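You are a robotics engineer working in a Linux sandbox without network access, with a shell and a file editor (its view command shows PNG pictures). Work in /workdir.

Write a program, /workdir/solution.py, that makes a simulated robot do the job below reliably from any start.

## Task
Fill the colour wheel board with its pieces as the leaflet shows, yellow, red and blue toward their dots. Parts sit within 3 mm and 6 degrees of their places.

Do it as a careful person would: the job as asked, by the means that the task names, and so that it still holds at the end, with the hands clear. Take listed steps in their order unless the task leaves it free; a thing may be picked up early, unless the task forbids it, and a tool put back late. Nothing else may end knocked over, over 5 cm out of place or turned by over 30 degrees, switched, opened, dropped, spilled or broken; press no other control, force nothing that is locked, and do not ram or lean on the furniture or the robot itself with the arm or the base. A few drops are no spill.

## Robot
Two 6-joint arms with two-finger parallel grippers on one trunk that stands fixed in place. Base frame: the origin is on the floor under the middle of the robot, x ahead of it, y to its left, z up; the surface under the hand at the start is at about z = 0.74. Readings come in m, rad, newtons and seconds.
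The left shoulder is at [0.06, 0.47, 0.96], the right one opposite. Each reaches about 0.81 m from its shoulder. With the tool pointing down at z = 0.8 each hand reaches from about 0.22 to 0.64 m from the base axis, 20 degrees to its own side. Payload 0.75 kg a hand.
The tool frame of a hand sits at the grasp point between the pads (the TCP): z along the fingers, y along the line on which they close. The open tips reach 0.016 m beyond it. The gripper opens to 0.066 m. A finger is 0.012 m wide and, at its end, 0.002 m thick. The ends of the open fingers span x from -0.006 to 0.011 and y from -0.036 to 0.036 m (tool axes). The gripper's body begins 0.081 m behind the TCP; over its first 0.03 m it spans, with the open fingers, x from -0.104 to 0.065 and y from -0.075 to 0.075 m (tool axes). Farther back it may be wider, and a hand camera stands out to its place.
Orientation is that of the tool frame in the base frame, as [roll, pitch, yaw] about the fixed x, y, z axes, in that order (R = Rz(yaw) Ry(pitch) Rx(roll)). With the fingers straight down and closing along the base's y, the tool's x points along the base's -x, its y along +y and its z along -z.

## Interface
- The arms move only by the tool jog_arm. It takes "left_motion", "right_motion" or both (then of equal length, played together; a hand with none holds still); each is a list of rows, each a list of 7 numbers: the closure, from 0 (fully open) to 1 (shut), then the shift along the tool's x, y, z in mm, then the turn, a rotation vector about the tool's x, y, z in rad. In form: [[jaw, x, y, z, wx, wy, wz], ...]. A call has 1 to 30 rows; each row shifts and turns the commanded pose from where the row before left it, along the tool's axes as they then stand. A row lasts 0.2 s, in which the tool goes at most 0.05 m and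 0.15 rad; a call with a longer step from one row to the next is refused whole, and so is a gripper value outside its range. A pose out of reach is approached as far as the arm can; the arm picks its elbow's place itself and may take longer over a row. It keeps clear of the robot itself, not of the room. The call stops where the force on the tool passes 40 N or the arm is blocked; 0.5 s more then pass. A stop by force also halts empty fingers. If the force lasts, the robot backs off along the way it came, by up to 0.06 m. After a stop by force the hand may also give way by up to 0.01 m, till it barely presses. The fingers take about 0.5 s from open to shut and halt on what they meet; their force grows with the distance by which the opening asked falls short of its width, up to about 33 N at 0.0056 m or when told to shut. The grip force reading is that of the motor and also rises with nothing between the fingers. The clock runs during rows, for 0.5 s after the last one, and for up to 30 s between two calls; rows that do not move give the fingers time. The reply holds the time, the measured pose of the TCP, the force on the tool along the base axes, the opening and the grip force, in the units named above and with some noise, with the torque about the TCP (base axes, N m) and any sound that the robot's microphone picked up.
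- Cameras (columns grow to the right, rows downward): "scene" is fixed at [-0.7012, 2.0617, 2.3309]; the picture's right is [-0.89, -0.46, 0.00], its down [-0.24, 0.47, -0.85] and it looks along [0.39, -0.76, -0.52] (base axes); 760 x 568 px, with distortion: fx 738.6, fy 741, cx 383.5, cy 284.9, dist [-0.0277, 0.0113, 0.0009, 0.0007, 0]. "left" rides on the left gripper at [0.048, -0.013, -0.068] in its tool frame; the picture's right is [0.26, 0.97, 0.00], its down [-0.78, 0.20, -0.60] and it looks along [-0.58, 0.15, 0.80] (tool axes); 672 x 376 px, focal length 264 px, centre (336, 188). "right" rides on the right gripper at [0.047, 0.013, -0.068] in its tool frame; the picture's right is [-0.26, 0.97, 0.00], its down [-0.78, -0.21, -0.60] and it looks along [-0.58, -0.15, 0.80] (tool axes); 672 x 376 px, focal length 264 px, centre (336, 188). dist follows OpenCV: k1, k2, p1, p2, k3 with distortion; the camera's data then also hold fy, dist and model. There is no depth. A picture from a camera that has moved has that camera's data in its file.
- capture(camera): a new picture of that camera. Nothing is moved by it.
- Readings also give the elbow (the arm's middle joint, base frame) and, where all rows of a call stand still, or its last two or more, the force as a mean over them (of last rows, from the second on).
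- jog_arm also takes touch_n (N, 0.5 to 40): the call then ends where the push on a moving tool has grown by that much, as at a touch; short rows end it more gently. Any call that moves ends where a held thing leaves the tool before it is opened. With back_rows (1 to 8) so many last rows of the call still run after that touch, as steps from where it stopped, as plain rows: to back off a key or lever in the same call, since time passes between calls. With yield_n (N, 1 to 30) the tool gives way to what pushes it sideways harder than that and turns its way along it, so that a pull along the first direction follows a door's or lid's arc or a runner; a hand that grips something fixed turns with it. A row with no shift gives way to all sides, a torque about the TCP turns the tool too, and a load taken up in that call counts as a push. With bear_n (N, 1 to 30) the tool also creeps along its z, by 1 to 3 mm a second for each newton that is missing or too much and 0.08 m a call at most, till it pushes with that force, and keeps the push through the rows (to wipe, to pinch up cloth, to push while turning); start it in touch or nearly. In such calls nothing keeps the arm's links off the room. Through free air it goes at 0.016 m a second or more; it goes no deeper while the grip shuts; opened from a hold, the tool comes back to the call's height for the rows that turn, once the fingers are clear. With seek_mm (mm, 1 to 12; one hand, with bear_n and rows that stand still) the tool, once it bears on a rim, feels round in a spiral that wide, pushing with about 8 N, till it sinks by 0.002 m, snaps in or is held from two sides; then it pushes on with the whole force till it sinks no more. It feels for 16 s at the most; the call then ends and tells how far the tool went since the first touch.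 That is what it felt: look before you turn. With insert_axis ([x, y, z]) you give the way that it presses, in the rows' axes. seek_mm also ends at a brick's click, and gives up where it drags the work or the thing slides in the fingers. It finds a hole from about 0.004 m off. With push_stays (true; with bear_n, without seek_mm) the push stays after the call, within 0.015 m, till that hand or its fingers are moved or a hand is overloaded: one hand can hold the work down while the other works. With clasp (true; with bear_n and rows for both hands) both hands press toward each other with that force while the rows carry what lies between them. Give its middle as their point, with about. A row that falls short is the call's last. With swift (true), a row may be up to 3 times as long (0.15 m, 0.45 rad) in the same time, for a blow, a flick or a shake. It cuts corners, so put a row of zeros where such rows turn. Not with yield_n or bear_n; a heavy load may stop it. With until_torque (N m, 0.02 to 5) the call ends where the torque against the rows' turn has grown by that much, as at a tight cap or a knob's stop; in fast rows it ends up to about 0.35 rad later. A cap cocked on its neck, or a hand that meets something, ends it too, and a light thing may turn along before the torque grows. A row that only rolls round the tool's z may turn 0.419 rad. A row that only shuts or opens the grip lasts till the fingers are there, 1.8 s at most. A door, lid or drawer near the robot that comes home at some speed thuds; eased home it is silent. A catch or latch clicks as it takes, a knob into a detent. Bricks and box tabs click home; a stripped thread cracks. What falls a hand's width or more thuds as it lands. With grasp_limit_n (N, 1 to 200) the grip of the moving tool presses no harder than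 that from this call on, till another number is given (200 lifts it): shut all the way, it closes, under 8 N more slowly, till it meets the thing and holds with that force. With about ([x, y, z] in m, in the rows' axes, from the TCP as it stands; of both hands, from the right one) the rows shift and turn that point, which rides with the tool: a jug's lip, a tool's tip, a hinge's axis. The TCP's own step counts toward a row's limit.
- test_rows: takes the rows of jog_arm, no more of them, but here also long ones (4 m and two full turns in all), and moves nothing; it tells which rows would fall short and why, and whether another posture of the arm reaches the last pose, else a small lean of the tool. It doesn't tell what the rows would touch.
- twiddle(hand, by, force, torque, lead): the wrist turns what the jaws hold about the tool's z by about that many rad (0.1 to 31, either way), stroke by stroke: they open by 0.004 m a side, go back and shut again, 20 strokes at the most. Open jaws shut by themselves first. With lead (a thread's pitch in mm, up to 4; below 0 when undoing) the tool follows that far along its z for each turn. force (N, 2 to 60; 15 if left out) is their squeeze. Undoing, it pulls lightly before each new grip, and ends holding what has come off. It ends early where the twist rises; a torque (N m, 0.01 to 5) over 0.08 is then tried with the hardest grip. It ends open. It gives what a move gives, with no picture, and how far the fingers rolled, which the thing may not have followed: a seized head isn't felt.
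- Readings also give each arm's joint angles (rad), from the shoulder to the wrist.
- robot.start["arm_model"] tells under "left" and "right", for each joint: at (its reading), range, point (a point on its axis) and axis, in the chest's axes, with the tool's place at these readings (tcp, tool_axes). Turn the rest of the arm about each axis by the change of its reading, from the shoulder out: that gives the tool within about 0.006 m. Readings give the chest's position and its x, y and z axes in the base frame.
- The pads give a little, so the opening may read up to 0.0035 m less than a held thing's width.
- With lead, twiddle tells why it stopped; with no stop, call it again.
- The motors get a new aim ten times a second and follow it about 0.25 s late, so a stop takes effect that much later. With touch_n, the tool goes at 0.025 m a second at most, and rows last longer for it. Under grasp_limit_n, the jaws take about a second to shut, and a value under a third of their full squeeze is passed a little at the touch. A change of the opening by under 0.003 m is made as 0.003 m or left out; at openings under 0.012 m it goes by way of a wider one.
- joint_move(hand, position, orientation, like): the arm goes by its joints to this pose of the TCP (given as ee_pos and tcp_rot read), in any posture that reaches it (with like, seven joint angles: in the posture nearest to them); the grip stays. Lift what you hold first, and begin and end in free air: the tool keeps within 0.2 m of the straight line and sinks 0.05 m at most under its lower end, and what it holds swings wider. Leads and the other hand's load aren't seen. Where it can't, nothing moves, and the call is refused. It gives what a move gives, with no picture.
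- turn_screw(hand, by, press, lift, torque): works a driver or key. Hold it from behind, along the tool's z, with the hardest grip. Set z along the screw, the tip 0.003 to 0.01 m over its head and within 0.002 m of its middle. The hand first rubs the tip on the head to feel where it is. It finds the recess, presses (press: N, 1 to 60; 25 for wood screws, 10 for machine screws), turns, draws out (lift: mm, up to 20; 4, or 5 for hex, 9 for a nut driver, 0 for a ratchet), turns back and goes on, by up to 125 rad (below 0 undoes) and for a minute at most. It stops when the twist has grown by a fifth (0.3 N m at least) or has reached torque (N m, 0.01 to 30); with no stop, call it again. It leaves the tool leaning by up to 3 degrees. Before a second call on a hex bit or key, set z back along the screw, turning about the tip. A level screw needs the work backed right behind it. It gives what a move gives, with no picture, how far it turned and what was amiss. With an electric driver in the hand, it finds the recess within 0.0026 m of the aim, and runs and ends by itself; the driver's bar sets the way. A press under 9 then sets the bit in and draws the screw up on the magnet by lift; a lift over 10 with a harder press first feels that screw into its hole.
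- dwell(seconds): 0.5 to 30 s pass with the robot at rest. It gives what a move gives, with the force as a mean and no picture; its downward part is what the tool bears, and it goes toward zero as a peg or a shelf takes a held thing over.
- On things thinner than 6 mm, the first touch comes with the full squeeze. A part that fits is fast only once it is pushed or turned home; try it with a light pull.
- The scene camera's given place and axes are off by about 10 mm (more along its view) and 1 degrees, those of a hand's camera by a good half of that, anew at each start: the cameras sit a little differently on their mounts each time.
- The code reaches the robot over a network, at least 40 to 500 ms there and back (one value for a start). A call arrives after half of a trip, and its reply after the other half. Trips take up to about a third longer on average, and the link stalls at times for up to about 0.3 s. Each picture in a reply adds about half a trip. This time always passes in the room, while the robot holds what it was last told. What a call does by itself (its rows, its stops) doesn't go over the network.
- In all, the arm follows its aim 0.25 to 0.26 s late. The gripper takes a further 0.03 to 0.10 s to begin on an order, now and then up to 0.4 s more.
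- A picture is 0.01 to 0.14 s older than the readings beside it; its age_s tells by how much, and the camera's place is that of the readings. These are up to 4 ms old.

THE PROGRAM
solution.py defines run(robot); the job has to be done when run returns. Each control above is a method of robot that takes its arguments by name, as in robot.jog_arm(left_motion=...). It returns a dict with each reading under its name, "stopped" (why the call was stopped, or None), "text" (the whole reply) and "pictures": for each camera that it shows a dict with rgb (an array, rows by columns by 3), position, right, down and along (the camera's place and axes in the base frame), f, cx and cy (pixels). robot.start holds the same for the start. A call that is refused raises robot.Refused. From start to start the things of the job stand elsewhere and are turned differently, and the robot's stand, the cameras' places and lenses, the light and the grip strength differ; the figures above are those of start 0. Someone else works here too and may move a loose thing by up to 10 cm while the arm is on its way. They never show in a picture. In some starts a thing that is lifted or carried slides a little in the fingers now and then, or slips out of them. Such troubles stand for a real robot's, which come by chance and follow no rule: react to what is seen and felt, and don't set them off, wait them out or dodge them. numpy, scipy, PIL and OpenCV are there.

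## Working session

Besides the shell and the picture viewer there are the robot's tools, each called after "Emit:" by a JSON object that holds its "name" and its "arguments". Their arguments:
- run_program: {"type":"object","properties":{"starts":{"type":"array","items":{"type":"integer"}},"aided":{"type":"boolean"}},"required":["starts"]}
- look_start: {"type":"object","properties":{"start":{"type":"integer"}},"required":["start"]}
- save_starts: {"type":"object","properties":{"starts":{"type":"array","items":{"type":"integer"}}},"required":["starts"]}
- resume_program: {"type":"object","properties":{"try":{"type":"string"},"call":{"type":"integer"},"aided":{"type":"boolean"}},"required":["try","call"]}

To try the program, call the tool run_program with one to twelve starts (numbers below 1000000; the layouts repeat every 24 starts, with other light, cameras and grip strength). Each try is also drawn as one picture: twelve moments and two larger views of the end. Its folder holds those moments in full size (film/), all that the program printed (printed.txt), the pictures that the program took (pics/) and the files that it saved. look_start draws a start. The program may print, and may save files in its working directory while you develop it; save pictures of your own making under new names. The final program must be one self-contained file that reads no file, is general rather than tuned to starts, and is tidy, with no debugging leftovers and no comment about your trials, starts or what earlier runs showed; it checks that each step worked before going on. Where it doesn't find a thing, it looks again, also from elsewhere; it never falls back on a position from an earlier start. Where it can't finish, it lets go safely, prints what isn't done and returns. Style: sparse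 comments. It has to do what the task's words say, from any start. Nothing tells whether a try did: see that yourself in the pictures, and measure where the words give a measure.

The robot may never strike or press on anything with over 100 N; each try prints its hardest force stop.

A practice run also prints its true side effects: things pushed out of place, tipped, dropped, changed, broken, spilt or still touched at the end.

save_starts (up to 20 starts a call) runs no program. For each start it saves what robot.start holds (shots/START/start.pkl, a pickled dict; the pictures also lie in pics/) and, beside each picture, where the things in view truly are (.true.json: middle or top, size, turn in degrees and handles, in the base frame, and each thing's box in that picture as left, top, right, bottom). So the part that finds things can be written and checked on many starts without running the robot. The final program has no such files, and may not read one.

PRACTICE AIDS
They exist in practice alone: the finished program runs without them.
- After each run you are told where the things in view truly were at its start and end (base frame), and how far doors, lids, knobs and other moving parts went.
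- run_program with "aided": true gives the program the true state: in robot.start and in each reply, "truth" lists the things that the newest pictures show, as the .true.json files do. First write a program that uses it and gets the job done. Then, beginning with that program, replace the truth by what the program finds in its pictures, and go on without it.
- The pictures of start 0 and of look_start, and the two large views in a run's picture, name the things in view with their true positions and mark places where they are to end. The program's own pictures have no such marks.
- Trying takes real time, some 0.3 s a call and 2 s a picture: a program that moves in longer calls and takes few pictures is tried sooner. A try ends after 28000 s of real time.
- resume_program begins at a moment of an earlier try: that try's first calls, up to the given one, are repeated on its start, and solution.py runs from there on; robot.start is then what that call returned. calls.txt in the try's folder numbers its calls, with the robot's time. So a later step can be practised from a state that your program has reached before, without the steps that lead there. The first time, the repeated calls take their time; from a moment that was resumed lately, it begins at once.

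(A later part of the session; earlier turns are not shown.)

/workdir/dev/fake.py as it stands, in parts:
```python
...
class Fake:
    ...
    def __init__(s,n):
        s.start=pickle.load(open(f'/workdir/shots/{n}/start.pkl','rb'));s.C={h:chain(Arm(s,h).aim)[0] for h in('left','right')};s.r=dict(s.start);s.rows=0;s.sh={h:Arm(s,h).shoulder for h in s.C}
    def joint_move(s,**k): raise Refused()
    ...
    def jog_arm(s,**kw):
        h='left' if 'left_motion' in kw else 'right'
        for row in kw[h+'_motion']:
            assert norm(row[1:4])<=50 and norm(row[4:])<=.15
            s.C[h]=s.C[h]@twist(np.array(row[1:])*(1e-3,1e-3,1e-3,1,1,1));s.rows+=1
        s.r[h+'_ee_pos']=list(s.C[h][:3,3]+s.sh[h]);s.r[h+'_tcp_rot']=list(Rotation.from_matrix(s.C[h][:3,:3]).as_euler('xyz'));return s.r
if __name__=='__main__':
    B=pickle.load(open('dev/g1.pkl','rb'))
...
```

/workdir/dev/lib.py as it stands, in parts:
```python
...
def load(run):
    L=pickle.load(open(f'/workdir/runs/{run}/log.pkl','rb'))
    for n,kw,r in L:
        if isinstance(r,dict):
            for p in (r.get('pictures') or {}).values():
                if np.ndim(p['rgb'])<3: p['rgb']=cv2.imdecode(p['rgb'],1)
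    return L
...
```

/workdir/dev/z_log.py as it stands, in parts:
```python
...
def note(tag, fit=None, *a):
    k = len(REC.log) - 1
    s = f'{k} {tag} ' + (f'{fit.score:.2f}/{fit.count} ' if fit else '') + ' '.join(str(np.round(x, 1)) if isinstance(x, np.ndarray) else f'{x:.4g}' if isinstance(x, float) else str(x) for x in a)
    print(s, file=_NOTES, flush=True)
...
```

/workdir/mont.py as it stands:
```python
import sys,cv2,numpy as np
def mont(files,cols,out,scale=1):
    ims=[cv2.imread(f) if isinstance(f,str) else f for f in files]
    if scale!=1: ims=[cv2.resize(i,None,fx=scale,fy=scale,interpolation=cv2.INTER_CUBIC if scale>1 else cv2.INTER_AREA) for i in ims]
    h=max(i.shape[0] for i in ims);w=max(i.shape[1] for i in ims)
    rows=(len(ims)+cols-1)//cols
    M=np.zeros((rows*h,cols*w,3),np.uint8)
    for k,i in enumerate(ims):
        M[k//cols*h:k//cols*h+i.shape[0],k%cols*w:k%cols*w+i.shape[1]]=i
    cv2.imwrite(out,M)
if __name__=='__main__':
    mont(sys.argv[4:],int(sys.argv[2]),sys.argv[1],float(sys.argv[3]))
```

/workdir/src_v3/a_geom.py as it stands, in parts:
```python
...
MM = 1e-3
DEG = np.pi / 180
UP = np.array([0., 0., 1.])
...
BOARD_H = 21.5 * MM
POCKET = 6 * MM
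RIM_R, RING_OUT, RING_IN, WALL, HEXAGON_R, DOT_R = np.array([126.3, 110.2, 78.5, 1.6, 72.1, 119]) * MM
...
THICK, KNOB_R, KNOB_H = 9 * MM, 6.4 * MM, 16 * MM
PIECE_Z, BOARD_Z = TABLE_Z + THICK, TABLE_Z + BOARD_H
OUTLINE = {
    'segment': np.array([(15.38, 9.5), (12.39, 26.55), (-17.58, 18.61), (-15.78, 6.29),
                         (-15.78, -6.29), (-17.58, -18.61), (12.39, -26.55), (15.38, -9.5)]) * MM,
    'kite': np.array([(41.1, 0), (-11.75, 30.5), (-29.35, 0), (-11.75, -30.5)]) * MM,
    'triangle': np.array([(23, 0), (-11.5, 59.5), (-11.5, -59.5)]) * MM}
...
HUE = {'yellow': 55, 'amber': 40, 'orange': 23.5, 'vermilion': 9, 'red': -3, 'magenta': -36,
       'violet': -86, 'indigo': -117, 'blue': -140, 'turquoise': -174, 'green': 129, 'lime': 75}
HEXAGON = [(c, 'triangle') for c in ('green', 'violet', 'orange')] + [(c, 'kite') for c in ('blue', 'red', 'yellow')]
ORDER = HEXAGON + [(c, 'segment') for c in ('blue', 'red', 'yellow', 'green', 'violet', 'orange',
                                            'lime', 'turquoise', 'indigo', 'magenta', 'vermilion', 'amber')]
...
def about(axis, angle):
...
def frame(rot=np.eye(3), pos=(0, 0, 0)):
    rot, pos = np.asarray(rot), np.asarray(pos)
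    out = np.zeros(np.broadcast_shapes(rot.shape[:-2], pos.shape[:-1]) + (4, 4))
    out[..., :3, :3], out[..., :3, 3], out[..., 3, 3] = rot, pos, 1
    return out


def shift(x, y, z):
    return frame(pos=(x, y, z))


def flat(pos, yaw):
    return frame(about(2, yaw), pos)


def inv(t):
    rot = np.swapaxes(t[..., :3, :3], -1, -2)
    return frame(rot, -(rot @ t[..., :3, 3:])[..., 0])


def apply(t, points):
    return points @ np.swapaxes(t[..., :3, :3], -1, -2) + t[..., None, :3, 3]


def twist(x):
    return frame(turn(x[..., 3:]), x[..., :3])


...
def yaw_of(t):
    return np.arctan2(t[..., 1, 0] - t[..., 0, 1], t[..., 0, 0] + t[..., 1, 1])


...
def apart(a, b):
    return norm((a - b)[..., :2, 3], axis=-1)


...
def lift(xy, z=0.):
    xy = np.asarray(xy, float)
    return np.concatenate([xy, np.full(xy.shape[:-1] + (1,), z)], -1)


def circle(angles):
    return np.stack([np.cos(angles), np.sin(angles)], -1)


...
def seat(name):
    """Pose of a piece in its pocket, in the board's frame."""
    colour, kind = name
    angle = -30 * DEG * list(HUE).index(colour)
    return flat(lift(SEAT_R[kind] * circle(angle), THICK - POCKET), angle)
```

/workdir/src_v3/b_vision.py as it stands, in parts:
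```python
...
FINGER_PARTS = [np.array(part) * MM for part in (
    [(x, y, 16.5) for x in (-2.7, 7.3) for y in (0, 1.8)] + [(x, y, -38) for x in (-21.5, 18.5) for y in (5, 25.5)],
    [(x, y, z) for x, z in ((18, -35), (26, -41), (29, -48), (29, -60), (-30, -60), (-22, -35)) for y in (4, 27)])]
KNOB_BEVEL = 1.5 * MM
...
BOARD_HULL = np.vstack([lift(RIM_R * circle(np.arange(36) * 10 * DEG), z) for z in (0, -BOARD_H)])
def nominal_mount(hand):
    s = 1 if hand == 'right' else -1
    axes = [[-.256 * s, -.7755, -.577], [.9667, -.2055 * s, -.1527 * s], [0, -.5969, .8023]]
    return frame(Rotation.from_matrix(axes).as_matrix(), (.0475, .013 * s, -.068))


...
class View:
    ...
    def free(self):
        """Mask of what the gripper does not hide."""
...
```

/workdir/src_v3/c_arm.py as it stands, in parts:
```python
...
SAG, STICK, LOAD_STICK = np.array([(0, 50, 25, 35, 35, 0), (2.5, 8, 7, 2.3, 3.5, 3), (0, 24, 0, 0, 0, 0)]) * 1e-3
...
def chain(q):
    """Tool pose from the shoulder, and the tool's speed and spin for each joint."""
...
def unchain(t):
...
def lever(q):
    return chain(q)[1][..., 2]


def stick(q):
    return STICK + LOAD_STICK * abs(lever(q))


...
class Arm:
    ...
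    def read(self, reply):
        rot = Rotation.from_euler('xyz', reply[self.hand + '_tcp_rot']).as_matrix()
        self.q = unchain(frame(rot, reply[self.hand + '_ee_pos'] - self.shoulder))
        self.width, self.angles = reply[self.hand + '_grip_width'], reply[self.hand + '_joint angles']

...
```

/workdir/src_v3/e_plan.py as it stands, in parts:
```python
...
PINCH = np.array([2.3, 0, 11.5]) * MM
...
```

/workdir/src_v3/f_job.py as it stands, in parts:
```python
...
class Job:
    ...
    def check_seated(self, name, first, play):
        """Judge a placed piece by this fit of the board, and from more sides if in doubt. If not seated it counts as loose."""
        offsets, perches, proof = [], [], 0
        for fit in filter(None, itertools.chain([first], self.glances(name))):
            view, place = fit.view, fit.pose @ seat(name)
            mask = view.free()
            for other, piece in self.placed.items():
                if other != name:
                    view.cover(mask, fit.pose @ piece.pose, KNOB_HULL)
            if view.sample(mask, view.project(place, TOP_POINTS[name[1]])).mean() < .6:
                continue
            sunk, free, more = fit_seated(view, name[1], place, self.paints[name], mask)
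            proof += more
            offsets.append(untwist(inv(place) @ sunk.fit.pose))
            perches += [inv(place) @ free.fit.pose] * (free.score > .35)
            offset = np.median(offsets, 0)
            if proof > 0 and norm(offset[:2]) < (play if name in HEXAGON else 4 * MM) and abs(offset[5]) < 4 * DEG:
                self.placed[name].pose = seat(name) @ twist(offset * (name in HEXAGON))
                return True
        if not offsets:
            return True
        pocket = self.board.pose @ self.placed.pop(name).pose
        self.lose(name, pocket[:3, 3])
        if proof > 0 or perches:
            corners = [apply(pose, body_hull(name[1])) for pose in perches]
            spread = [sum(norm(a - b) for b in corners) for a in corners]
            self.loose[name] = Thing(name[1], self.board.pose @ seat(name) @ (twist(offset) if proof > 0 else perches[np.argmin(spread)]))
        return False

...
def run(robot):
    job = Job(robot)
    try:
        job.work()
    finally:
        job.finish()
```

Emit:
{"name": "run_program", "arguments": {"starts": [14,21,22,23,7,3,1,18], "aided": true}}

```text
start 14: the program crashed; ended at 161 s after 68 calls; force stops 0; side effects: none; picture: runs/016_start14/film.png
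truly, at the start (base frame, m): yellow segment middle [0.387, 0.449, 0.752], turned -158.0 degrees; amber segment middle [0.392, 0.193, 0.753], turned 20.0 degrees; orange segment middle [0.428, 0.371, 0.752], turned -126.0 degrees; vermilion segment middle [0.45, -0.125, 0.753], turned -84.0 degrees; red segment middle [0.586, -0.491, 0.752], turned -122.0 degrees; magenta segment middle [0.555, -0.195, 0.753], turned 67.0 degrees; violet segment middle [0.454, -0.38, 0.752], turned 91.0 degrees; indigo segment middle [0.401, 0.271, 0.753], turned 175.0 degrees; blue segment middle [0.448, -0.228, 0.752], turned -40.0 degrees; green segment middle [0.39, -0.383, 0.752], turned 45.0 degrees; lime segment middle [0.422, 0.128, 0.753], turned 162.0 degrees; yellow kite middle [0.665, 0.273, 0.752], turned -108.0 degrees; red kite middle [0.608, 0.433, 0.752], turned 84.0 degrees; blue kite middle [0.483, 0.211, 0.752], turned 84.0 degrees; orange triangle middle [0.698, -0.416, 0.752], turned 161.0 degrees; violet triangle middle [0.665, -0.293, 0.752], turned -18.0 degrees
truly, at the end (base frame, m): yellow segment middle [0.387, 0.449, 0.752], turned -158.0 degrees; amber segment middle [0.392, 0.193, 0.753], turned 20.0 degrees; orange segment middle [0.428, 0.371, 0.752], turned -126.0 degrees; vermilion segment middle [0.45, -0.125, 0.753], turned -84.0 degrees; red segment middle [0.586, -0.491, 0.752], turned -122.0 degrees; magenta segment middle [0.555, -0.195, 0.753], turned 67.0 degrees; violet segment middle [0.454, -0.38, 0.752], turned 91.0 degrees; indigo segment middle [0.401, 0.271, 0.753], turned 175.0 degrees; blue segment middle [0.448, -0.228, 0.752], turned -40.0 degrees; turquoise segment middle [0.502, 0.409, 0.753], turned 178.0 degrees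; green segment middle [0.39, -0.383, 0.752], turned 45.0 degrees; lime segment middle [0.422, 0.128, 0.753], turned 162.0 degrees; yellow kite middle [0.665, 0.273, 0.752], turned -108.0 degrees; red kite middle [0.608, 0.433, 0.752], turned 84.0 degrees; blue kite middle [0.483, 0.211, 0.752], turned 84.0 degrees; orange triangle middle [0.698, -0.416, 0.752], turned 161.0 degrees
Not in their places: green triangle, violet triangle, orange triangle, blue kite, red kite, yellow kite, blue segment, red segment, yellow segment, green segment, violet segment, orange segment, lime segment, turquoise segment, indigo segment, magenta segment, vermilion segment, amber segment
calls 69 sim 161.2 real 345 cpu 55
Traceback (most recent call last):
  File "solution.py", line 1699, in run
    try: _run(REC)
         ~~~~^^^^^
  File "solution.py", line 1665, in run
    job.work()
    ~~~~~~~~^^
  File "solution.py", line 1638, in work
    if not self.advance():
           ~~~~~~~~~~~~^^
  File "solution.py", line 1622, in advance
    self.insert()
    ~~~~~~~~~~~^^
  File "solution.py", line 1504, in insert
    place = self.hover()
  File "solution.py", line 1444, in hover
    self.board.fits += [fit] * (fit.score > .45)
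                       ~~~~~~^~~~~~~~~~~~~~~~~~~
TypeError: can't multiply sequence by non-int of type 'numpy.bool'

start 21: the program crashed; ended at 167 s after 68 calls; force stops 0; side effects: none; picture: runs/016_start21/film.png
truly, at the start (base frame, m): yellow segment middle [0.458, 0.403, 0.752], turned 42.0 degrees; amber segment middle [0.65, 0.124, 0.753], turned 177.0 degrees; orange segment middle [0.569, 0.287, 0.752], turned 121.0 degrees; vermilion segment middle [0.354, -0.411, 0.753], turned -43.0 degrees; red segment middle [0.46, -0.216, 0.752], turned 81.0 degrees; magenta segment middle [0.403, -0.054, 0.753], turned 132.0 degrees; violet segment middle [0.46, -0.493, 0.752], turned 102.0 degrees; indigo segment middle [0.47, 0.227, 0.753], turned -69.0 degrees; blue segment middle [0.635, -0.141, 0.752], turned -160.0 degrees; turquoise segment middle [0.394, 0.301, 0.753], turned 133.0 degrees; green segment middle [0.409, -0.323, 0.752], turned 84.0 degrees; lime segment middle [0.417, 0.069, 0.753], turned -99.0 degrees; yellow kite middle [0.662, 0.292, 0.752], turned -99.0 degrees; red kite middle [0.609, 0.431, 0.752], turned 103.0 degrees; blue kite middle [0.565, 0.187, 0.752], turned 26.0 degrees; orange triangle middle [0.53, -0.411, 0.752], turned 104.0 degrees
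truly, at the end (base frame, m): yellow segment middle [0.458, 0.403, 0.752], turned 42.0 degrees; amber segment middle [0.65, 0.124, 0.753], turned 177.0 degrees; vermilion segment middle [0.354, -0.411, 0.753], turned -43.0 degrees; red segment middle [0.46, -0.216, 0.752], turned 81.0 degrees; magenta segment middle [0.403, -0.054, 0.753], turned 132.0 degrees; violet segment middle [0.46, -0.493, 0.752], turned 102.0 degrees; blue segment middle [0.635, -0.141, 0.752], turned -160.0 degrees; green segment middle [0.409, -0.323, 0.752], turned 84.0 degrees; lime segment middle [0.417, 0.069, 0.753], turned -99.0 degrees; red kite middle [0.609, 0.431, 0.752], turned 103.0 degrees; orange triangle middle [0.53, -0.411, 0.752], turned 104.0 degrees; violet triangle middle [0.637, -0.386, 0.752], turned -75.0 degrees; green triangle middle [0.572, 0.044, 0.768], turned -29.0 degrees; back batten middle [0.49, 0.555, 0.744], turned -90.0 degrees; back batten middle [0.49, 0.501, 0.744], turned -90.0 degrees; teal mailer left front ear middle [0.416, -0.679, 0.741], turned to -0.0 degrees (shut 90.0, open 0.0)
truly, parts that move: teal mailer left front ear turns from 90 (shut) to 0 (open) degrees: -0 at the start, -0 to -0 on the way, -0 at the end
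Not in their places: green triangle, violet triangle, orange triangle, blue kite, red kite, yellow kite, blue segment, red segment, yellow segment, green segment, violet segment, orange segment, lime segment, turquoise segment, indigo segment, magenta segment, vermilion segment, amber segment
calls 69 sim 167.0 real 345 cpu 55
Traceback (most recent call last):
  File "solution.py", line 1699, in run
    try: _run(REC)
         ~~~~^^^^^
  File "solution.py", line 1665, in run
    job.work()
    ~~~~~~~~^^
  File "solution.py", line 1638, in work
    if not self.advance():
           ~~~~~~~~~~~~^^
  File "solution.py", line 1622, in advance
    self.insert()
    ~~~~~~~~~~~^^
  File "solution.py", line 1504, in insert
    place = self.hover()
  File "solution.py", line 1444, in hover
    self.board.fits += [fit] * (fit.score > .45)
                       ~~~~~~^~~~~~~~~~~~~~~~~~~
TypeError: can't multiply sequence by non-int of type 'numpy.bool'

start 22: the program crashed; ended at 192 s after 73 calls; force stops 0; side effects: none; picture: runs/016_start22/film.png
truly, at the start (base frame, m): yellow segment middle [0.508, 0.479, 0.752], turned -95.0 degrees; amber segment middle [0.252, 0.248, 0.753], turned 24.0 degrees; orange segment middle [0.462, 0.184, 0.752], turned -91.0 degrees; vermilion segment middle [0.297, -0.206, 0.753], turned 13.0 degrees; red segment middle [0.411, -0.136, 0.752], turned -83.0 degrees; magenta segment middle [0.325, -0.126, 0.753], turned -52.0 degrees; violet segment middle [0.245, -0.045, 0.752], turned -51.0 degrees; indigo segment middle [0.401, 0.319, 0.753], turned 64.0 degrees; blue segment middle [0.409, -0.46, 0.752], turned 168.0 degrees; turquoise segment middle [0.224, 0.486, 0.753], turned 51.0 degrees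; green segment middle [0.33, -0.386, 0.752], turned 86.0 degrees; lime segment middle [0.281, 0.145, 0.753], turned -129.0 degrees; yellow kite middle [0.489, 0.342, 0.752], turned -102.0 degrees; red kite middle [0.421, 0.43, 0.752], turned 83.0 degrees; blue kite middle [0.308, 0.432, 0.752], turned -179.0 degrees; orange triangle middle [0.496, -0.353, 0.752], turned -21.0 degrees
truly, at the end (base frame, m): yellow segment middle [0.508, 0.479, 0.752], turned -95.0 degrees; amber segment middle [0.252, 0.248, 0.753], turned 24.0 degrees; orange segment middle [0.462, 0.184, 0.752], turned -91.0 degrees; vermilion segment middle [0.297, -0.206, 0.753], turned 13.0 degrees; red segment middle [0.411, -0.136, 0.752], turned -83.0 degrees; magenta segment middle [0.325, -0.126, 0.753], turned -52.0 degrees; violet segment middle [0.245, -0.045, 0.752], turned -51.0 degrees; indigo segment middle [0.401, 0.319, 0.753], turned 64.0 degrees; blue segment middle [0.409, -0.46, 0.752], turned 168.0 degrees; turquoise segment middle [0.224, 0.486, 0.753], turned 51.0 degrees; green segment middle [0.33, -0.386, 0.752], turned 86.0 degrees; lime segment middle [0.281, 0.145, 0.753], turned -129.0 degrees; yellow kite middle [0.489, 0.342, 0.752], turned -102.0 degrees; red kite middle [0.421, 0.43, 0.752], turned 83.0 degrees; blue kite middle [0.308, 0.432, 0.752], turned -179.0 degrees; orange triangle middle [0.496, -0.353, 0.752], turned -21.0 degrees
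Not in their places: green triangle, violet triangle, orange triangle, blue kite, red kite, yellow kite, blue segment, red segment, yellow segment, green segment, violet segment, orange segment, lime segment, turquoise segment, indigo segment, magenta segment, vermilion segment, amber segment
calls 74 sim 192.2 real 362 cpu 49
Traceback (most recent call last):
  File "solution.py", line 1699, in run
    try: _run(REC)
         ~~~~^^^^^
  File "solution.py", line 1665, in run
    job.work()
    ~~~~~~~~^^
  File "solution.py", line 1638, in work
    if not self.advance():
           ~~~~~~~~~~~~^^
  File "solution.py", line 1622, in advance
    self.insert()
    ~~~~~~~~~~~^^
  File "solution.py", line 1504, in insert
    place = self.hover()
  File "solution.py", line 1444, in hover
    self.board.fits += [fit] * (fit.score > .45)
                       ~~~~~~^~~~~~~~~~~~~~~~~~~
TypeError: can't multiply sequence by non-int of type 'numpy.bool'

start 23: the program crashed; ended at 133 s after 54 calls; force stops 0; side effects: none; picture: runs/016_start23/film.png
truly, at the start (base frame, m): yellow segment middle [0.361, 0.023, 0.752], turned -38.0 degrees; amber segment middle [0.36, 0.098, 0.753], turned 98.0 degrees; orange segment middle [0.304, 0.324, 0.752], turned 85.0 degrees; vermilion segment middle [0.526, -0.373, 0.753], turned 171.0 degrees; red segment middle [0.288, -0.214, 0.752], turned 101.0 degrees; magenta segment middle [0.395, -0.373, 0.753], turned 83.0 degrees; violet segment middle [0.333, -0.557, 0.752], turned -174.0 degrees; indigo segment middle [0.699, 0.196, 0.753], turned 34.0 degrees; blue segment middle [0.287, -0.297, 0.752], turned -177.0 degrees; turquoise segment middle [0.41, 0.196, 0.753], turned -5.0 degrees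; green segment middle [0.383, -0.24, 0.752], turned -161.0 degrees; lime segment middle [0.302, 0.249, 0.753], turned 130.0 degrees; yellow kite middle [0.5, 0.172, 0.752], turned 50.0 degrees; red kite middle [0.493, 0.304, 0.752], turned 3.0 degrees; orange triangle middle [0.519, -0.505, 0.752], turned 123.0 degrees; violet triangle middle [0.306, -0.422, 0.752], turned 114.0 degrees
truly, at the end (base frame, m): yellow segment middle [0.361, 0.023, 0.752], turned -38.0 degrees; amber segment middle [0.36, 0.098, 0.753], turned 98.0 degrees; orange segment middle [0.304, 0.324, 0.752], turned 85.0 degrees; vermilion segment middle [0.526, -0.373, 0.753], turned 171.0 degrees; red segment middle [0.288, -0.214, 0.752], turned 101.0 degrees; magenta segment middle [0.395, -0.373, 0.753], turned 83.0 degrees; violet segment middle [0.333, -0.557, 0.752], turned -174.0 degrees; indigo segment middle [0.699, 0.196, 0.753], turned 34.0 degrees; blue segment middle [0.287, -0.297, 0.752], turned -177.0 degrees; turquoise segment middle [0.41, 0.196, 0.753], turned -5.0 degrees; green segment middle [0.383, -0.24, 0.752], turned -161.0 degrees; lime segment middle [0.302, 0.249, 0.753], turned 130.0 degrees; yellow kite middle [0.5, 0.172, 0.752], turned 50.0 degrees; red kite middle [0.493, 0.304, 0.752], turned 3.0 degrees; blue kite middle [0.291, -0.084, 0.752], turned -65.0 degrees; orange triangle middle [0.519, -0.505, 0.752], turned 123.0 degrees
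Not in their places: green triangle, violet triangle, orange triangle, blue kite, red kite, yellow kite, blue segment, red segment, yellow segment, green segment, violet segment, orange segment, lime segment, turquoise segment, indigo segment, magenta segment, vermilion segment, amber segment
calls 55 sim 132.9 real 314 cpu 49
Traceback (most recent call last):
  File "solution.py", line 1699, in run
    try: _run(REC)
         ~~~~^^^^^
  File "solution.py", line 1665, in run
    job.work()
    ~~~~~~~~^^
  File "solution.py", line 1638, in work
    if not self.advance():
           ~~~~~~~~~~~~^^
  File "solution.py", line 1622, in advance
    self.insert()
    ~~~~~~~~~~~^^
  File "solution.py", line 1504, in insert
    place = self.hover()
  File "solution.py", line 1444, in hover
    self.board.fits += [fit] * (fit.score > .45)
                       ~~~~~~^~~~~~~~~~~~~~~~~~~
TypeError: can't multiply sequence by non-int of type 'numpy.bool'

start 7: the program crashed; ended at 148 s after 55 calls; force stops 0; side effects: none; picture: runs/016_start7/film.png
truly, at the start (base frame, m): yellow segment middle [0.567, 0.358, 0.752], turned -74.0 degrees; amber segment middle [0.486, 0.391, 0.753], turned -103.0 degrees; orange segment middle [0.403, 0.1, 0.752], turned -141.0 degrees; vermilion segment middle [0.461, -0.293, 0.753], turned -1.0 degrees; red segment middle [0.634, -0.205, 0.752], turned 25.0 degrees; magenta segment middle [0.398, -0.187, 0.753], turned -5.0 degrees; violet segment middle [0.569, -0.311, 0.752], turned 126.0 degrees; indigo segment middle [0.527, 0.255, 0.753], turned 4.0 degrees; blue segment middle [0.482, -0.452, 0.752], turned 90.0 degrees; turquoise segment middle [0.45, 0.242, 0.753], turned -163.0 degrees; green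 segment middle [0.419, -0.395, 0.752], turned 88.0 degrees; lime segment middle [0.412, 0.359, 0.753], turned -7.0 degrees; yellow kite middle [0.5, 0.131, 0.752], turned -62.0 degrees; red kite middle [0.617, 0.232, 0.752], turned -158.0 degrees; blue kite middle [0.646, 0.108, 0.752], turned 6.0 degrees; orange triangle middle [0.585, -0.419, 0.752], turned 0.0 degrees
truly, at the end (base frame, m): yellow segment middle [0.567, 0.358, 0.752], turned -74.0 degrees; amber segment middle [0.486, 0.391, 0.753], turned -103.0 degrees; orange segment middle [0.403, 0.1, 0.752], turned -141.0 degrees; vermilion segment middle [0.461, -0.293, 0.753], turned -1.0 degrees; red segment middle [0.634, -0.205, 0.752], turned 25.0 degrees; magenta segment middle [0.398, -0.187, 0.753], turned -5.0 degrees; violet segment middle [0.569, -0.311, 0.752], turned 126.0 degrees; indigo segment middle [0.527, 0.255, 0.753], turned 4.0 degrees; blue segment middle [0.482, -0.452, 0.752], turned 90.0 degrees; turquoise segment middle [0.45, 0.242, 0.753], turned -163.0 degrees; green segment middle [0.419, -0.395, 0.752], turned 88.0 degrees; lime segment middle [0.412, 0.359, 0.753], turned -7.0 degrees; yellow kite middle [0.5, 0.131, 0.752], turned -62.0 degrees; red kite middle [0.617, 0.232, 0.752], turned -158.0 degrees; blue kite middle [0.646, 0.108, 0.752], turned 6.0 degrees; orange triangle middle [0.585, -0.419, 0.752], turned 0.0 degrees
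Not in their places: green triangle, violet triangle, orange triangle, blue kite, red kite, yellow kite, blue segment, red segment, yellow segment, green segment, violet segment, orange segment, lime segment, turquoise segment, indigo segment, magenta segment, vermilion segment, amber segment
calls 56 sim 147.5 real 312 cpu 50
Traceback (most recent call last):
  File "solution.py", line 1699, in run
    try: _run(REC)
         ~~~~^^^^^
  File "solution.py", line 1665, in run
    job.work()
    ~~~~~~~~^^
  File "solution.py", line 1638, in work
    if not self.advance():
           ~~~~~~~~~~~~^^
  File "solution.py", line 1622, in advance
    self.insert()
    ~~~~~~~~~~~^^
  File "solution.py", line 1504, in insert
    place = self.hover()
  File "solution.py", line 1444, in hover
    self.board.fits += [fit] * (fit.score > .45)
                       ~~~~~~^~~~~~~~~~~~~~~~~~~
TypeError: can't multiply sequence by non-int of type 'numpy.bool'

start 3: the program crashed; ended at 133 s after 53 calls; force stops 0; side effects: none; picture: runs/016_start3/film.png
truly, at the start (base frame, m): yellow segment middle [0.351, 0.303, 0.752], turned 136.0 degrees; amber segment middle [0.382, 0.144, 0.753], turned -139.0 degrees; orange segment middle [0.475, 0.128, 0.752], turned -99.0 degrees; vermilion segment middle [0.388, 0.058, 0.753], turned -149.0 degrees; red segment middle [0.529, -0.304, 0.752], turned 91.0 degrees; magenta segment middle [0.309, -0.381, 0.753], turned -145.0 degrees; violet segment middle [0.389, -0.415, 0.752], turned 69.0 degrees; indigo segment middle [0.545, 0.35, 0.753], turned -154.0 degrees; blue segment middle [0.381, -0.314, 0.752], turned -110.0 degrees; turquoise segment middle [0.375, 0.401, 0.753], turned -5.0 degrees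; green segment middle [0.561, -0.522, 0.752], turned -75.0 degrees; lime segment middle [0.49, 0.271, 0.753], turned -82.0 degrees; yellow kite middle [0.629, 0.216, 0.752], turned -98.0 degrees; red kite middle [0.649, 0.331, 0.752], turned 61.0 degrees; blue kite middle [0.594, 0.092, 0.752], turned 13.0 degrees; orange triangle middle [0.497, -0.42, 0.752], turned -8.0 degrees
truly, at the end (base frame, m): yellow segment middle [0.351, 0.303, 0.752], turned 136.0 degrees; amber segment middle [0.382, 0.144, 0.753], turned -139.0 degrees; orange segment middle [0.475, 0.128, 0.752], turned -99.0 degrees; vermilion segment middle [0.388, 0.058, 0.753], turned -149.0 degrees; red segment middle [0.529, -0.304, 0.752], turned 91.0 degrees; magenta segment middle [0.309, -0.381, 0.753], turned -145.0 degrees; violet segment middle [0.389, -0.415, 0.752], turned 69.0 degrees; indigo segment middle [0.545, 0.35, 0.753], turned -154.0 degrees; blue segment middle [0.381, -0.314, 0.752], turned -110.0 degrees; turquoise segment middle [0.375, 0.401, 0.753], turned -5.0 degrees; green segment middle [0.561, -0.522, 0.752], turned -75.0 degrees; lime segment middle [0.49, 0.271, 0.753], turned -82.0 degrees; yellow kite middle [0.629, 0.216, 0.752], turned -98.0 degrees; red kite middle [0.649, 0.331, 0.752], turned 61.0 degrees; blue kite middle [0.594, 0.092, 0.752], turned 13.0 degrees; orange triangle middle [0.497, -0.42, 0.752], turned -8.0 degrees
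Not in their places: green triangle, violet triangle, orange triangle, blue kite, red kite, yellow kite, blue segment, red segment, yellow segment, green segment, violet segment, orange segment, lime segment, turquoise segment, indigo segment, magenta segment, vermilion segment, amber segment
calls 54 sim 132.9 real 322 cpu 53
Traceback (most recent call last):
  File "solution.py", line 1699, in run
    try: _run(REC)
         ~~~~^^^^^
  File "solution.py", line 1665, in run
    job.work()
    ~~~~~~~~^^
  File "solution.py", line 1638, in work
    if not self.advance():
           ~~~~~~~~~~~~^^
  File "solution.py", line 1622, in advance
    self.insert()
    ~~~~~~~~~~~^^
  File "solution.py", line 1504, in insert
    place = self.hover()
  File "solution.py", line 1444, in hover
    self.board.fits += [fit] * (fit.score > .45)
                       ~~~~~~^~~~~~~~~~~~~~~~~~~
TypeError: can't multiply sequence by non-int of type 'numpy.bool'

start 1: the program crashed; ended at 143 s after 52 calls; force stops 0; side effects: none; picture: runs/016_start1/film.png
truly, at the start (base frame, m): yellow segment middle [0.352, 0.153, 0.752], turned 129.0 degrees; amber segment middle [0.421, 0.165, 0.753], turned 97.0 degrees; orange segment middle [0.518, 0.168, 0.752], turned -55.0 degrees; vermilion segment middle [0.585, -0.169, 0.753], turned 150.0 degrees; red segment middle [0.725, -0.358, 0.752], turned 180.0 degrees; magenta segment middle [0.343, -0.258, 0.753], turned 51.0 degrees; violet segment middle [0.348, -0.373, 0.752], turned 114.0 degrees; indigo segment middle [0.591, 0.08, 0.753], turned 130.0 degrees; blue segment middle [0.446, -0.222, 0.752], turned 95.0 degrees; turquoise segment middle [0.513, 0.271, 0.753], turned -161.0 degrees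; green segment middle [0.55, -0.254, 0.752], turned 177.0 degrees; lime segment middle [0.365, -0.162, 0.753], turned 153.0 degrees; yellow kite middle [0.358, 0.066, 0.752], turned -165.0 degrees; red kite middle [0.524, 0.362, 0.752], turned -63.0 degrees; blue kite middle [0.613, 0.236, 0.752], turned 1.0 degrees; orange triangle middle [0.503, -0.422, 0.752], turned -178.0 degrees
truly, at the end (base frame, m): yellow segment middle [0.352, 0.153, 0.752], turned 129.0 degrees; amber segment middle [0.421, 0.165, 0.753], turned 97.0 degrees; orange segment middle [0.518, 0.168, 0.752], turned -55.0 degrees; vermilion segment middle [0.585, -0.169, 0.753], turned 150.0 degrees; magenta segment middle [0.343, -0.258, 0.753], turned 51.0 degrees; violet segment middle [0.348, -0.373, 0.752], turned 114.0 degrees; indigo segment middle [0.591, 0.08, 0.753], turned 130.0 degrees; blue segment middle [0.446, -0.222, 0.752], turned 95.0 degrees; turquoise segment middle [0.513, 0.271, 0.753], turned -161.0 degrees; green segment middle [0.55, -0.254, 0.752], turned 177.0 degrees; lime segment middle [0.365, -0.162, 0.753], turned 153.0 degrees; yellow kite middle [0.358, 0.066, 0.752], turned -165.0 degrees; red kite middle [0.524, 0.362, 0.752], turned -63.0 degrees; blue kite middle [0.613, 0.236, 0.752], turned 1.0 degrees; orange triangle middle [0.503, -0.422, 0.752], turned -178.0 degrees; violet triangle middle [0.505, -0.361, 0.752], turned 1.0 degrees
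Not in their places: green triangle, violet triangle, orange triangle, blue kite, red kite, yellow kite, blue segment, red segment, yellow segment, green segment, violet segment, orange segment, lime segment, turquoise segment, indigo segment, magenta segment, vermilion segment, amber segment
calls 53 sim 142.9 real 312 cpu 52
Traceback (most recent call last):
  File "solution.py", line 1699, in run
    try: _run(REC)
         ~~~~^^^^^
  File "solution.py", line 1665, in run
    job.work()
    ~~~~~~~~^^
  File "solution.py", line 1638, in work
    if not self.advance():
           ~~~~~~~~~~~~^^
  File "solution.py", line 1622, in advance
    self.insert()
    ~~~~~~~~~~~^^
  File "solution.py", line 1504, in insert
    place = self.hover()
  File "solution.py", line 1444, in hover
    self.board.fits += [fit] * (fit.score > .45)
                       ~~~~~~^~~~~~~~~~~~~~~~~~~
TypeError: can't multiply sequence by non-int of type 'numpy.bool'

start 18: the program crashed; ended at 158 s after 67 calls; force stops 0; side effects: none; picture: runs/016_start18/film.png
truly, at the start (base frame, m): yellow segment middle [0.516, 0.413, 0.752], turned -47.0 degrees; amber segment middle [0.37, 0.078, 0.753], turned 38.0 degrees; orange segment middle [0.679, 0.423, 0.752], turned -169.0 degrees; vermilion segment middle [0.457, -0.149, 0.753], turned 87.0 degrees; red segment middle [0.591, -0.355, 0.752], turned 99.0 degrees; magenta segment middle [0.363, -0.267, 0.753], turned -100.0 degrees; violet segment middle [0.663, -0.327, 0.752], turned 105.0 degrees; indigo segment middle [0.446, 0.294, 0.753], turned -62.0 degrees; blue segment middle [0.376, -0.186, 0.752], turned 170.0 degrees; turquoise segment middle [0.34, 0.186, 0.753], turned 40.0 degrees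; lime segment middle [0.339, -0.05, 0.753], turned -156.0 degrees; yellow kite middle [0.467, 0.19, 0.752], turned 65.0 degrees; red kite middle [0.573, 0.152, 0.752], turned 127.0 degrees; blue kite middle [0.331, 0.284, 0.752], turned -104.0 degrees; orange triangle middle [0.588, -0.114, 0.752], turned 68.0 degrees; violet triangle middle [0.501, -0.325, 0.752], turned -48.0 degrees
truly, at the end (base frame, m): amber segment middle [0.37, 0.078, 0.753], turned 38.0 degrees; orange segment middle [0.679, 0.423, 0.752], turned -169.0 degrees; vermilion segment middle [0.457, -0.149, 0.753], turned 87.0 degrees; red segment middle [0.591, -0.355, 0.752], turned 99.0 degrees; magenta segment middle [0.363, -0.267, 0.753], turned -100.0 degrees; violet segment middle [0.663, -0.327, 0.752], turned 105.0 degrees; indigo segment middle [0.446, 0.294, 0.753], turned -62.0 degrees; blue segment middle [0.376, -0.186, 0.752], turned 170.0 degrees; turquoise segment middle [0.34, 0.186, 0.753], turned 40.0 degrees; green segment middle [0.465, -0.462, 0.752], turned -52.0 degrees; yellow kite middle [0.467, 0.19, 0.752], turned 65.0 degrees; red kite middle [0.573, 0.152, 0.752], turned 127.0 degrees; blue kite middle [0.331, 0.284, 0.752], turned -104.0 degrees; orange triangle middle [0.588, -0.114, 0.752], turned 68.0 degrees; violet triangle middle [0.501, -0.325, 0.752], turned -48.0 degrees; green triangle middle [0.52, 0.045, 0.768], turned -31.0 degrees
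Not in their places: green triangle, violet triangle, orange triangle, blue kite, red kite, yellow kite, blue segment, red segment, yellow segment, green segment, violet segment, orange segment, lime segment, turquoise segment, indigo segment, magenta segment, vermilion segment, amber segment
calls 68 sim 158.2 real 347 cpu 55
Traceback (most recent call last):
  File "solution.py", line 1699, in run
    try: _run(REC)
         ~~~~^^^^^
  File "solution.py", line 1665, in run
    job.work()
    ~~~~~~~~^^
  File "solution.py", line 1638, in work
    if not self.advance():
           ~~~~~~~~~~~~^^
  File "solution.py", line 1622, in advance
    self.insert()
    ~~~~~~~~~~~^^
  File "solution.py", line 1504, in insert
    place = self.hover()
  File "solution.py", line 1444, in hover
    self.board.fits += [fit] * (fit.score > .45)
                       ~~~~~~^~~~~~~~~~~~~~~~~~~
TypeError: can't multiply sequence by non-int of type 'numpy.bool'
```

```bash
cd /workdir && export OMP_NUM_THREADS=1 && python - <<'E'
def sub(s,a,b):
    assert s.count(a)==1,(s.count(a),a); return s.replace(a,b)
p='src/f_job.py';s=open(p).read()
s=sub(s,"            self.board.fits += [fit] * (fit.score > .45)\n","            if fit.score > .45:\n                self.board.fits.append(fit)\n")
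s=sub(s,"            perches += [inv(place) @ free.fit.pose] * (free.score > .35)\n","            if free.score > .35:\n                perches.append(inv(place) @ free.fit.pose)\n")
open(p,'w').write(s)
E
cat > dev/toy.py <<'E'
"""crude offline world: python dev/toy.py LAYOUT FAULT_RATE [SEED]"""
from lib import *
import lib,colorsys
CEN={'segment':-1.1,'kite':5.85,'triangle':5.75}
class Toy:
    Refused=Refused
    def __init__(s,n,rate,seed):
        s.rng=np.random.default_rng(seed);s.rate=rate;s.k=0
        st=pickle.load(open(f'/workdir/shots/{n}/start.pkl','rb'));s.r=dict(st)
        b=pickle.load(open('/workdir/dev/g1.pkl','rb'))[n][:2,3];s.board=flat(lift(np.round(b/.05+(.1,0))*.05-(.005,0),BOARD_Z),0)
        s.P={}
        for p in glob.glob(f'/workdir/shots/{n}/pics/*.true.json'):
            for t in json.load(open(p))['things']:
                nm=tuple(t['name'].split())
                if nm in ORDER: s.P[nm]=flat(lift(t['centre'][:2],PIECE_Z),(t['yaw']+90)*DEG)@shift(-CEN[nm[1]]*MM,0,0)
        for nm in ORDER:
            if nm not in s.P: s.P[nm]=s.spot(np.array([.45,-.25]),.25,.09)
        s.sh={h:np.array([.06,.47*g,.96]) for h,g in(('left',1),('right',-1))}
        s.C={h:frame(Rotation.from_euler('xyz',st[h+'_tcp_rot']).as_matrix(),np.array(st[h+'_ee_pos'])-s.sh[h]) for h in s.sh}
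        s.q={h:unchain(s.C[h]) for h in s.sh};s.w={h:.066 for h in s.sh};s.held={h:None for h in s.sh};s.events=[]
        s.start=dict(s.reply(),pictures={h:s.draw(h) for h in s.sh})
    def spot(s,c,r,gap):
        for _ in range(3000):
            xy=c+s.rng.uniform(-r,r,2)
            if .25<xy[0]<s.board[0,3]+.07 and abs(xy[1])<.5 and norm(xy-s.board[:2,3])>RIM_R+.05 and all(norm(xy-p[:2,3])>gap for p in s.P.values()): break
        else: return None
        return flat(lift(xy,PIECE_Z),s.rng.uniform(0,6.3))
    def tool(s,h): return frame(pos=s.sh[h])@chain(s.q[h])[0]
    def reply(s,stopped=None):
        for h in s.sh:
            t=s.tool(h);s.r[h+'_ee_pos']=t[:3,3].round(4).tolist();s.r[h+'_tcp_rot']=Rotation.from_matrix(t[:3,:3]).as_euler('xyz').round(3).tolist();s.r[h+'_grip_width']=s.w[h]
        s.k+=1;return dict(s.r,stopped=stopped,pictures={})
    def move(s,h):
        a=unchain(s.C[h]);q=s.q[h];c=a-SAG*lever(q);q=np.clip(q,c-stick(q),c+stick(q));q[1]=min(q[1],1.2217)
        s.q[h]=q
        if s.held[h]: s.P[s.held[h][0]]=s.tool(h)@s.held[h][1]
    def joint_move(s,hand,position,orientation,like):
        s.C[hand]=frame(Rotation.from_euler('xyz',orientation).as_matrix(),np.array(position)-s.sh[hand]);s.move(hand);return s.reply()
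    def fault(s,w,tag):
        if s.rng.random()<w*s.rate: s.events.append((s.k,tag));print('  FAULT',s.k,tag,flush=True);return True
    def drop(s,h):
        nm=s.held[h][0];s.held[h]=None;p=s.P[nm];pk=s.board@seat(nm);o=inv(pk)@p
        if norm(o[:2,3])<3.5*MM and abs(yaw_of(o))<5*DEG and o[2,3]<8*MM:
            s.P[nm]=pk@flat(lift(o[:2,3]*(nm in HEXAGON)),yaw_of(o)*(nm in HEXAGON))
            if s.fault(.4,'perched'): s.P[nm]=pk@shift(0,.002,.003)@frame(about(0,.12 if nm[1]=='segment' else .08))
        else: s.P[nm]=flat(lift(p[:2,3],PIECE_Z+(BOARD_H+.003)*(apart(p,s.board)<RIM_R)),yaw_of(p))
    def jog_arm(s,**kw):
        h='left' if 'left_motion' in kw else 'right';rows=kw[h+'_motion'];assert 0<len(rows)<=30
        for i,row in enumerate(rows):
            assert norm(row[1:4])<=50 and norm(row[4:])<=.15 and 0<=row[0]<=1,row
            s.C[h]=s.C[h]@twist(np.array(row[1:])*(1e-3,1e-3,1e-3,1,1,1));s.move(h);w=.066*(1-row[0])
            if s.held[h] and w>.013: s.drop(h)
            if not s.held[h] and w<.005 and s.w[h]>.013:
                for nm,p in s.P.items():
                    k=apply(inv(s.tool(h))@p,8*MM*UP[None])[0]-PINCH
                    if (abs(k)<(.006,.008,.006)).all():
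                        g=inv(s.tool(h))@p;g=frame(about(0,np.arctan2(-g[1,2],-g[2,2])))@g;g[1,3]-=apply(g,8*MM*UP[None])[0,1];s.held[h]=(nm,g)
            s.w[h]=.0117 if s.held[h] else w
            if i==len(rows)//2 and len(rows)>8:
                if s.held[h] and s.fault(.2,'drop'): s.drop(h);s.w[h]=0.
                elif s.held[h] and s.fault(.2,'slip'): nm,g=s.held[h];s.held[h]=(nm,frame(pos=PINCH)@frame(about(1,s.rng.normal()*.3))@frame(pos=-PINCH)@g)
                elif not s.held[h] and s.k>45 and s.fault(.3,'moved'):
                    nm=next((n for n in ORDER if s.P[n][2,3]<PIECE_Z+.001),None);new=nm and s.spot(s.P[nm][:2,3],.07,.06)
                    if new is not None: s.P[nm]=new
                elif s.fault(.05,'stop'): s.C[h]=chain(s.q[h])[0];return s.reply('stopped in row 1')
        s.q[h]=s.q[h]+s.rng.normal(size=6)*.0006*(len(rows)>1);return s.reply()
    def capture(s,camera): return dict(s.reply(),pictures={camera:s.draw(camera)})
    def draw(s,h):
        W=inv(s.tool(h)@nominal_mount(h));im=np.full((752,1344,3),205,np.uint8)
        def px(T,P):
            p=apply(W@T,P)
            return None if p[:,2].min()<.004 else np.int32(np.clip((p[:,:2]/p[:,2:]*264+(336,188))*2-.5,-9000,9000)*8)
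        def fill(T,P,c,hull=False,im=im):
            u=px(T,P)
            if u is not None: cv2.fillPoly(im,[cv2.convexHull(u) if hull else u],np.array(c,float).tolist(),cv2.LINE_8,3)
        wood=np.array([205,178,135]);B=s.board;A=circle(np.arange(72)*5*DEG)
        fill(B,BOARD_HULL,wood*.7,True);fill(B,lift(RIM_R*A),wood)
        def paint(c): return np.array(colorsys.hsv_to_rgb(HUE[c]/360%1,.72,.8))*255
        for c in('yellow','red','blue'): fill(B,lift(DOT_R*circle(yaw_of(seat((c,'kite'))))+.003*A),paint(c))
        pockets=[HEXAGON_R*circle(np.arange(6)*60*DEG)]
        for k in range(12):
            pockets.append(np.vstack([r*circle(-30*DEG*k+g*np.linspace(-1,1,7)*(15*DEG-WALL/r)) for r,g in((RING_OUT,1),(RING_IN,-1))]))
        for p in pockets:
            fill(B,lift(p),wood*.55);a,b=np.zeros((2,752,1344),np.uint8);fill(B,lift(p),[1],im=a);fill(B,lift(p,-POCKET),[1],im=b);im[(a&b)>0]=wood*.85
        order=sorted(s.P,key=lambda n:(round(s.P[n][2,3],3),-norm((W@s.P[n])[:3,3])))
        for z in sorted({round(s.P[n][2,3]/.004) for n in order}):
            layer=[n for n in order if round(s.P[n][2,3]/.004)==z]
            for n in layer:
                o=OUTLINE[n[1]];d=.003 if abs(s.P[n][2,3]-BOARD_Z-.003)<.001 else THICK
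                for i in range(len(o)): fill(s.P[n],np.vstack([lift(o[[i-1,i]]),lift(o[[i,i-1]],-d)]),paint(n[0])*.7)
            for n in layer: fill(s.P[n],lift(OUTLINE[n[1]]),paint(n[0]))
            for n in layer: fill(s.P[n],np.vstack([lift(KNOB_R*A),lift(KNOB_R*A,KNOB_H-KNOB_BEVEL)]),(190,170,145),True);fill(s.P[n],lift((KNOB_R-.001)*A,KNOB_H),(225,205,178))
        for side,part in itertools.product((-1,1),FINGER_PARTS): fill(s.tool(h),(part+(0,s.w[h]/2,0))*(1,side,1),(50,50,52),True)
        im=cv2.resize(im,(672,376),interpolation=cv2.INTER_AREA)+s.rng.normal(size=(376,672,3))*1.5
        return dict(rgb=np.uint8(np.clip(im,0,255)),f=264.,cx=336.,cy=188.)
if __name__=='__main__':
    n,rate=int(sys.argv[1]),float(sys.argv[2]);T=Toy(n,rate,int(sys.argv[3]) if sys.argv[3:] else 0);t0=time.time()
    F=open(f'/workdir/v/toy{n}.txt','w')
    def note(tag,fit=None,*a): print(T.k,tag,f'{fit.score:.2f}' if fit else '',*[np.round(x,1) if isinstance(x,np.ndarray) else f'{x:.3g}' if isinstance(x,float) else x for x in a],file=F,flush=True)
    lib.note=note;run(T)
    print('toy',n,'calls',T.k,'time',round(time.time()-t0),'faults',len(T.events),'wrong',[nm for nm in ORDER if norm((inv(T.board@seat(nm))@T.P[nm])[:3,3])>2.9*MM])
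E
(timeout 560 python dev/toy.py 21 0 > v/o1.txt 2>&1 & timeout 560 python dev/toy.py 3 .3 > v/o2.txt 2>&1; wait); cat v/o1.txt v/o2.txt
```

```text
Violet triangle: it does not go into its pocket.
  FAULT 94 slip
  FAULT 95 stop
Violet triangle: the right arm was stopped in row 1.
  FAULT 106 moved
Violet triangle: it is not where it was.
Violet triangle: it does not go into its pocket.
Violet triangle: it does not go into its pocket.
  FAULT 189 drop
Violet triangle: it has slipped out of the fingers.
Violet triangle: it does not go into its pocket.
Violet triangle: it does not go into its pocket.
  FAULT 288 moved
  FAULT 290 moved
Orange triangle: it does not go into its pocket.
  FAULT 331 moved
Orange triangle: it does not go into its pocket.
Orange triangle: it does not go into its pocket.
  FAULT 421 moved
Orange triangle: it does not go into its pocket.
  FAULT 455 stop
Orange triangle: the right arm was stopped in row 1.
  FAULT 468 moved
Orange triangle: it does not go into its pocket.
Orange triangle: it does not go into its pocket.
  FAULT 552 moved
Orange triangle: it does not go into its pocket.
  FAULT 640 slip
  FAULT 667 moved
  FAULT 675 drop
Yellow kite: it has slipped out of the fingers.
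Yellow kite: it does not lie as it did.
Yellow kite: it does not go into its pocket.
Yellow kite: it does not go into its pocket.
  FAULT 758 drop
Yellow kite: it has slipped out of the fingers.
Yellow kite: it does not go into its pocket.
  FAULT 812 moved
Yellow kite: it does not go into its pocket.
Yellow kite: it does not go into its pocket.
Blue segment: it does not go into its pocket.
  FAULT 970 stop
Blue segment: the left arm was stopped in row 1.
  FAULT 995 stop
Red segment: the right arm was stopped in row 1.
Yellow segment: it does not go into its pocket.
  FAULT 1050 moved
Blue segment: it does not lie as it should in its pocket.
Red segment: it does not lie as it should in its pocket.
Blue segment: it does not lie as it should in its pocket.
Blue segment: it does not lie as it should in its pocket.
  FAULT 1142 moved
Blue segment: it does not lie as it should in its pocket.
Red segment: it does not lie as it should in its pocket.
Red segment: it does not lie as it should in its pocket.
Red segment: it does not lie as it should in its pocket.
Red segment: it does not lie as it should in its pocket.
Red segment: it does not lie as it should in its pocket.
Yellow segment: it does not lie as it should in its pocket.
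Yellow segment: it does not go into its pocket.
  FAULT 1349 slip
Yellow segment: it does not go into its pocket.
Yellow segment: it does not go into its pocket.
Yellow segment: it does not go into its pocket.
  FAULT 1490 stop
Yellow segment: the right arm was stopped in row 1.
Yellow segment: it does not go into its pocket.
  FAULT 1547 moved
Green segment: it does not go into its pocket.
Green segment: it does not go into its pocket.
Green segment: it does not go into its pocket.
  FAULT 1675 moved
Green segment: it does not go into its pocket.
  FAULT 1720 moved
Green segment: it does not go into its pocket.
Green segment: it does not go into its pocket.
Green segment: it does not go into its pocket.
  FAULT 1856 slip
Green segment: it does not go into its pocket.
Violet segment: it does not go into its pocket.
  FAULT 1934 moved
Violet segment: it does not go into its pocket.
  FAULT 1980 moved
  FAULT 1988 drop
Violet segment: it has slipped out of the fingers.
Violet segment: it does not go into its pocket.
Violet segment: it does not go into its pocket.
Violet segment: it does not go into its pocket.
  FAULT 2120 moved
  FAULT 2122 moved
Violet segment: it does not go into its pocket.
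  FAULT 2174 slip
Violet segment: it does not sit in the fingers as it did.
  FAULT 2176 slip
Orange segment: it does not go into its pocket.
Orange segment: it does not go into its pocket.
Orange segment: it does not go into its pocket.
Orange segment: it does not go into its pocket.
  FAULT 2365 moved
Orange segment: it does not go into its pocket.
  FAULT 2403 slip
Orange segment: it does not go into its pocket.
  FAULT 2456 stop
Board: the right arm was stopped in row 1.
Orange segment: it does not go into its pocket.
Orange segment: it does not go into its pocket.
Lime segment: it does not go into its pocket.
  FAULT 2577 slip
  FAULT 2588 moved
Lime segment: it does not go into its pocket.
  FAULT 2625 moved
Lime segment: it does not go into its pocket.
Lime segment: it does not go into its pocket.
  FAULT 2706 slip
  FAULT 2711 moved
Lime segment: it does not go into its pocket.
Lime segment: it does not go into its pocket.
Lime segment: it does not go into its pocket.
Lime segment: it does not go into its pocket.
Turquoise segment: it does not go into its pocket.
  FAULT 2933 moved
Turquoise segment: it does not go into its pocket.
  FAULT 2974 moved
Turquoise segment: it does not go into its pocket.
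  FAULT 3019 moved
  FAULT 3026 drop
Turquoise segment: it has slipped out of the fingers.
Turquoise segment: it does not go into its pocket.
Turquoise segment: it does not go into its pocket.
  FAULT 3130 moved
Turquoise segment: it does not go into its pocket.
  FAULT 3173 moved
Turquoise segment: it does not go into its pocket.
  FAULT 3216 moved
  FAULT 3223 slip
Indigo segment: it does not lie as it should in its pocket.
Indigo segment: it does not go into its pocket.
Indigo segment: it does not go into its pocket.
  FAULT 3327 moved
  FAULT 3336 slip
Indigo segment: it does not go into its pocket.
  FAULT 3367 moved
Indigo segment: it does not go into its pocket.
Indigo segment: it does not go into its pocket.
  FAULT 3449 drop
Indigo segment: it has slipped out of the fingers.
Indigo segment: it does not go into its pocket.
  FAULT 3504 moved
Vermilion segment: it does not go into its pocket.
  FAULT 3565 stop
Board: the right arm was stopped in row 1.
Vermilion segment: it does not go into its pocket.
Vermilion segment: it does not go into its pocket.
Vermilion segment: it does not go into its pocket.
Vermilion segment: it does not go into its pocket.
  FAULT 3748 drop
Vermilion segment: it has slipped out of the fingers.
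Vermilion segment: it does not go into its pocket.
  FAULT 3795 moved
Vermilion segment: it does not go into its pocket.
  FAULT 3836 moved
Amber segment: it does not go into its pocket.
Amber segment: it does not go into its pocket.
Amber segment: it does not go into its pocket.
Amber segment: it does not go into its pocket.
Amber segment: it does not go into its pocket.
Amber segment: it does not go into its pocket.
Amber segment: it does not go into its pocket.
  FAULT 4148 drop
Amber segment: it has slipped out of the fingers.
  FAULT 4152 moved
Not in their places: violet triangle, orange triangle, yellow kite, red segment, yellow segment, green segment, violet segment, orange segment, lime segment, turquoise segment, indigo segment, vermilion segment, amber segment
toy 3 calls 4159 time 379 faults 60 wrong [('violet', 'triangle'), ('orange', 'triangle'), ('yellow', 'kite'), ('red', 'segment'), ('yellow', 'segment'), ('green', 'segment'), ('violet', 'segment'), ('orange', 'segment'), ('lime', 'segment'), ('turquoise', 'segment'), ('indigo', 'segment'), ('vermilion', 'segment'), ('amber', 'segment')]
```

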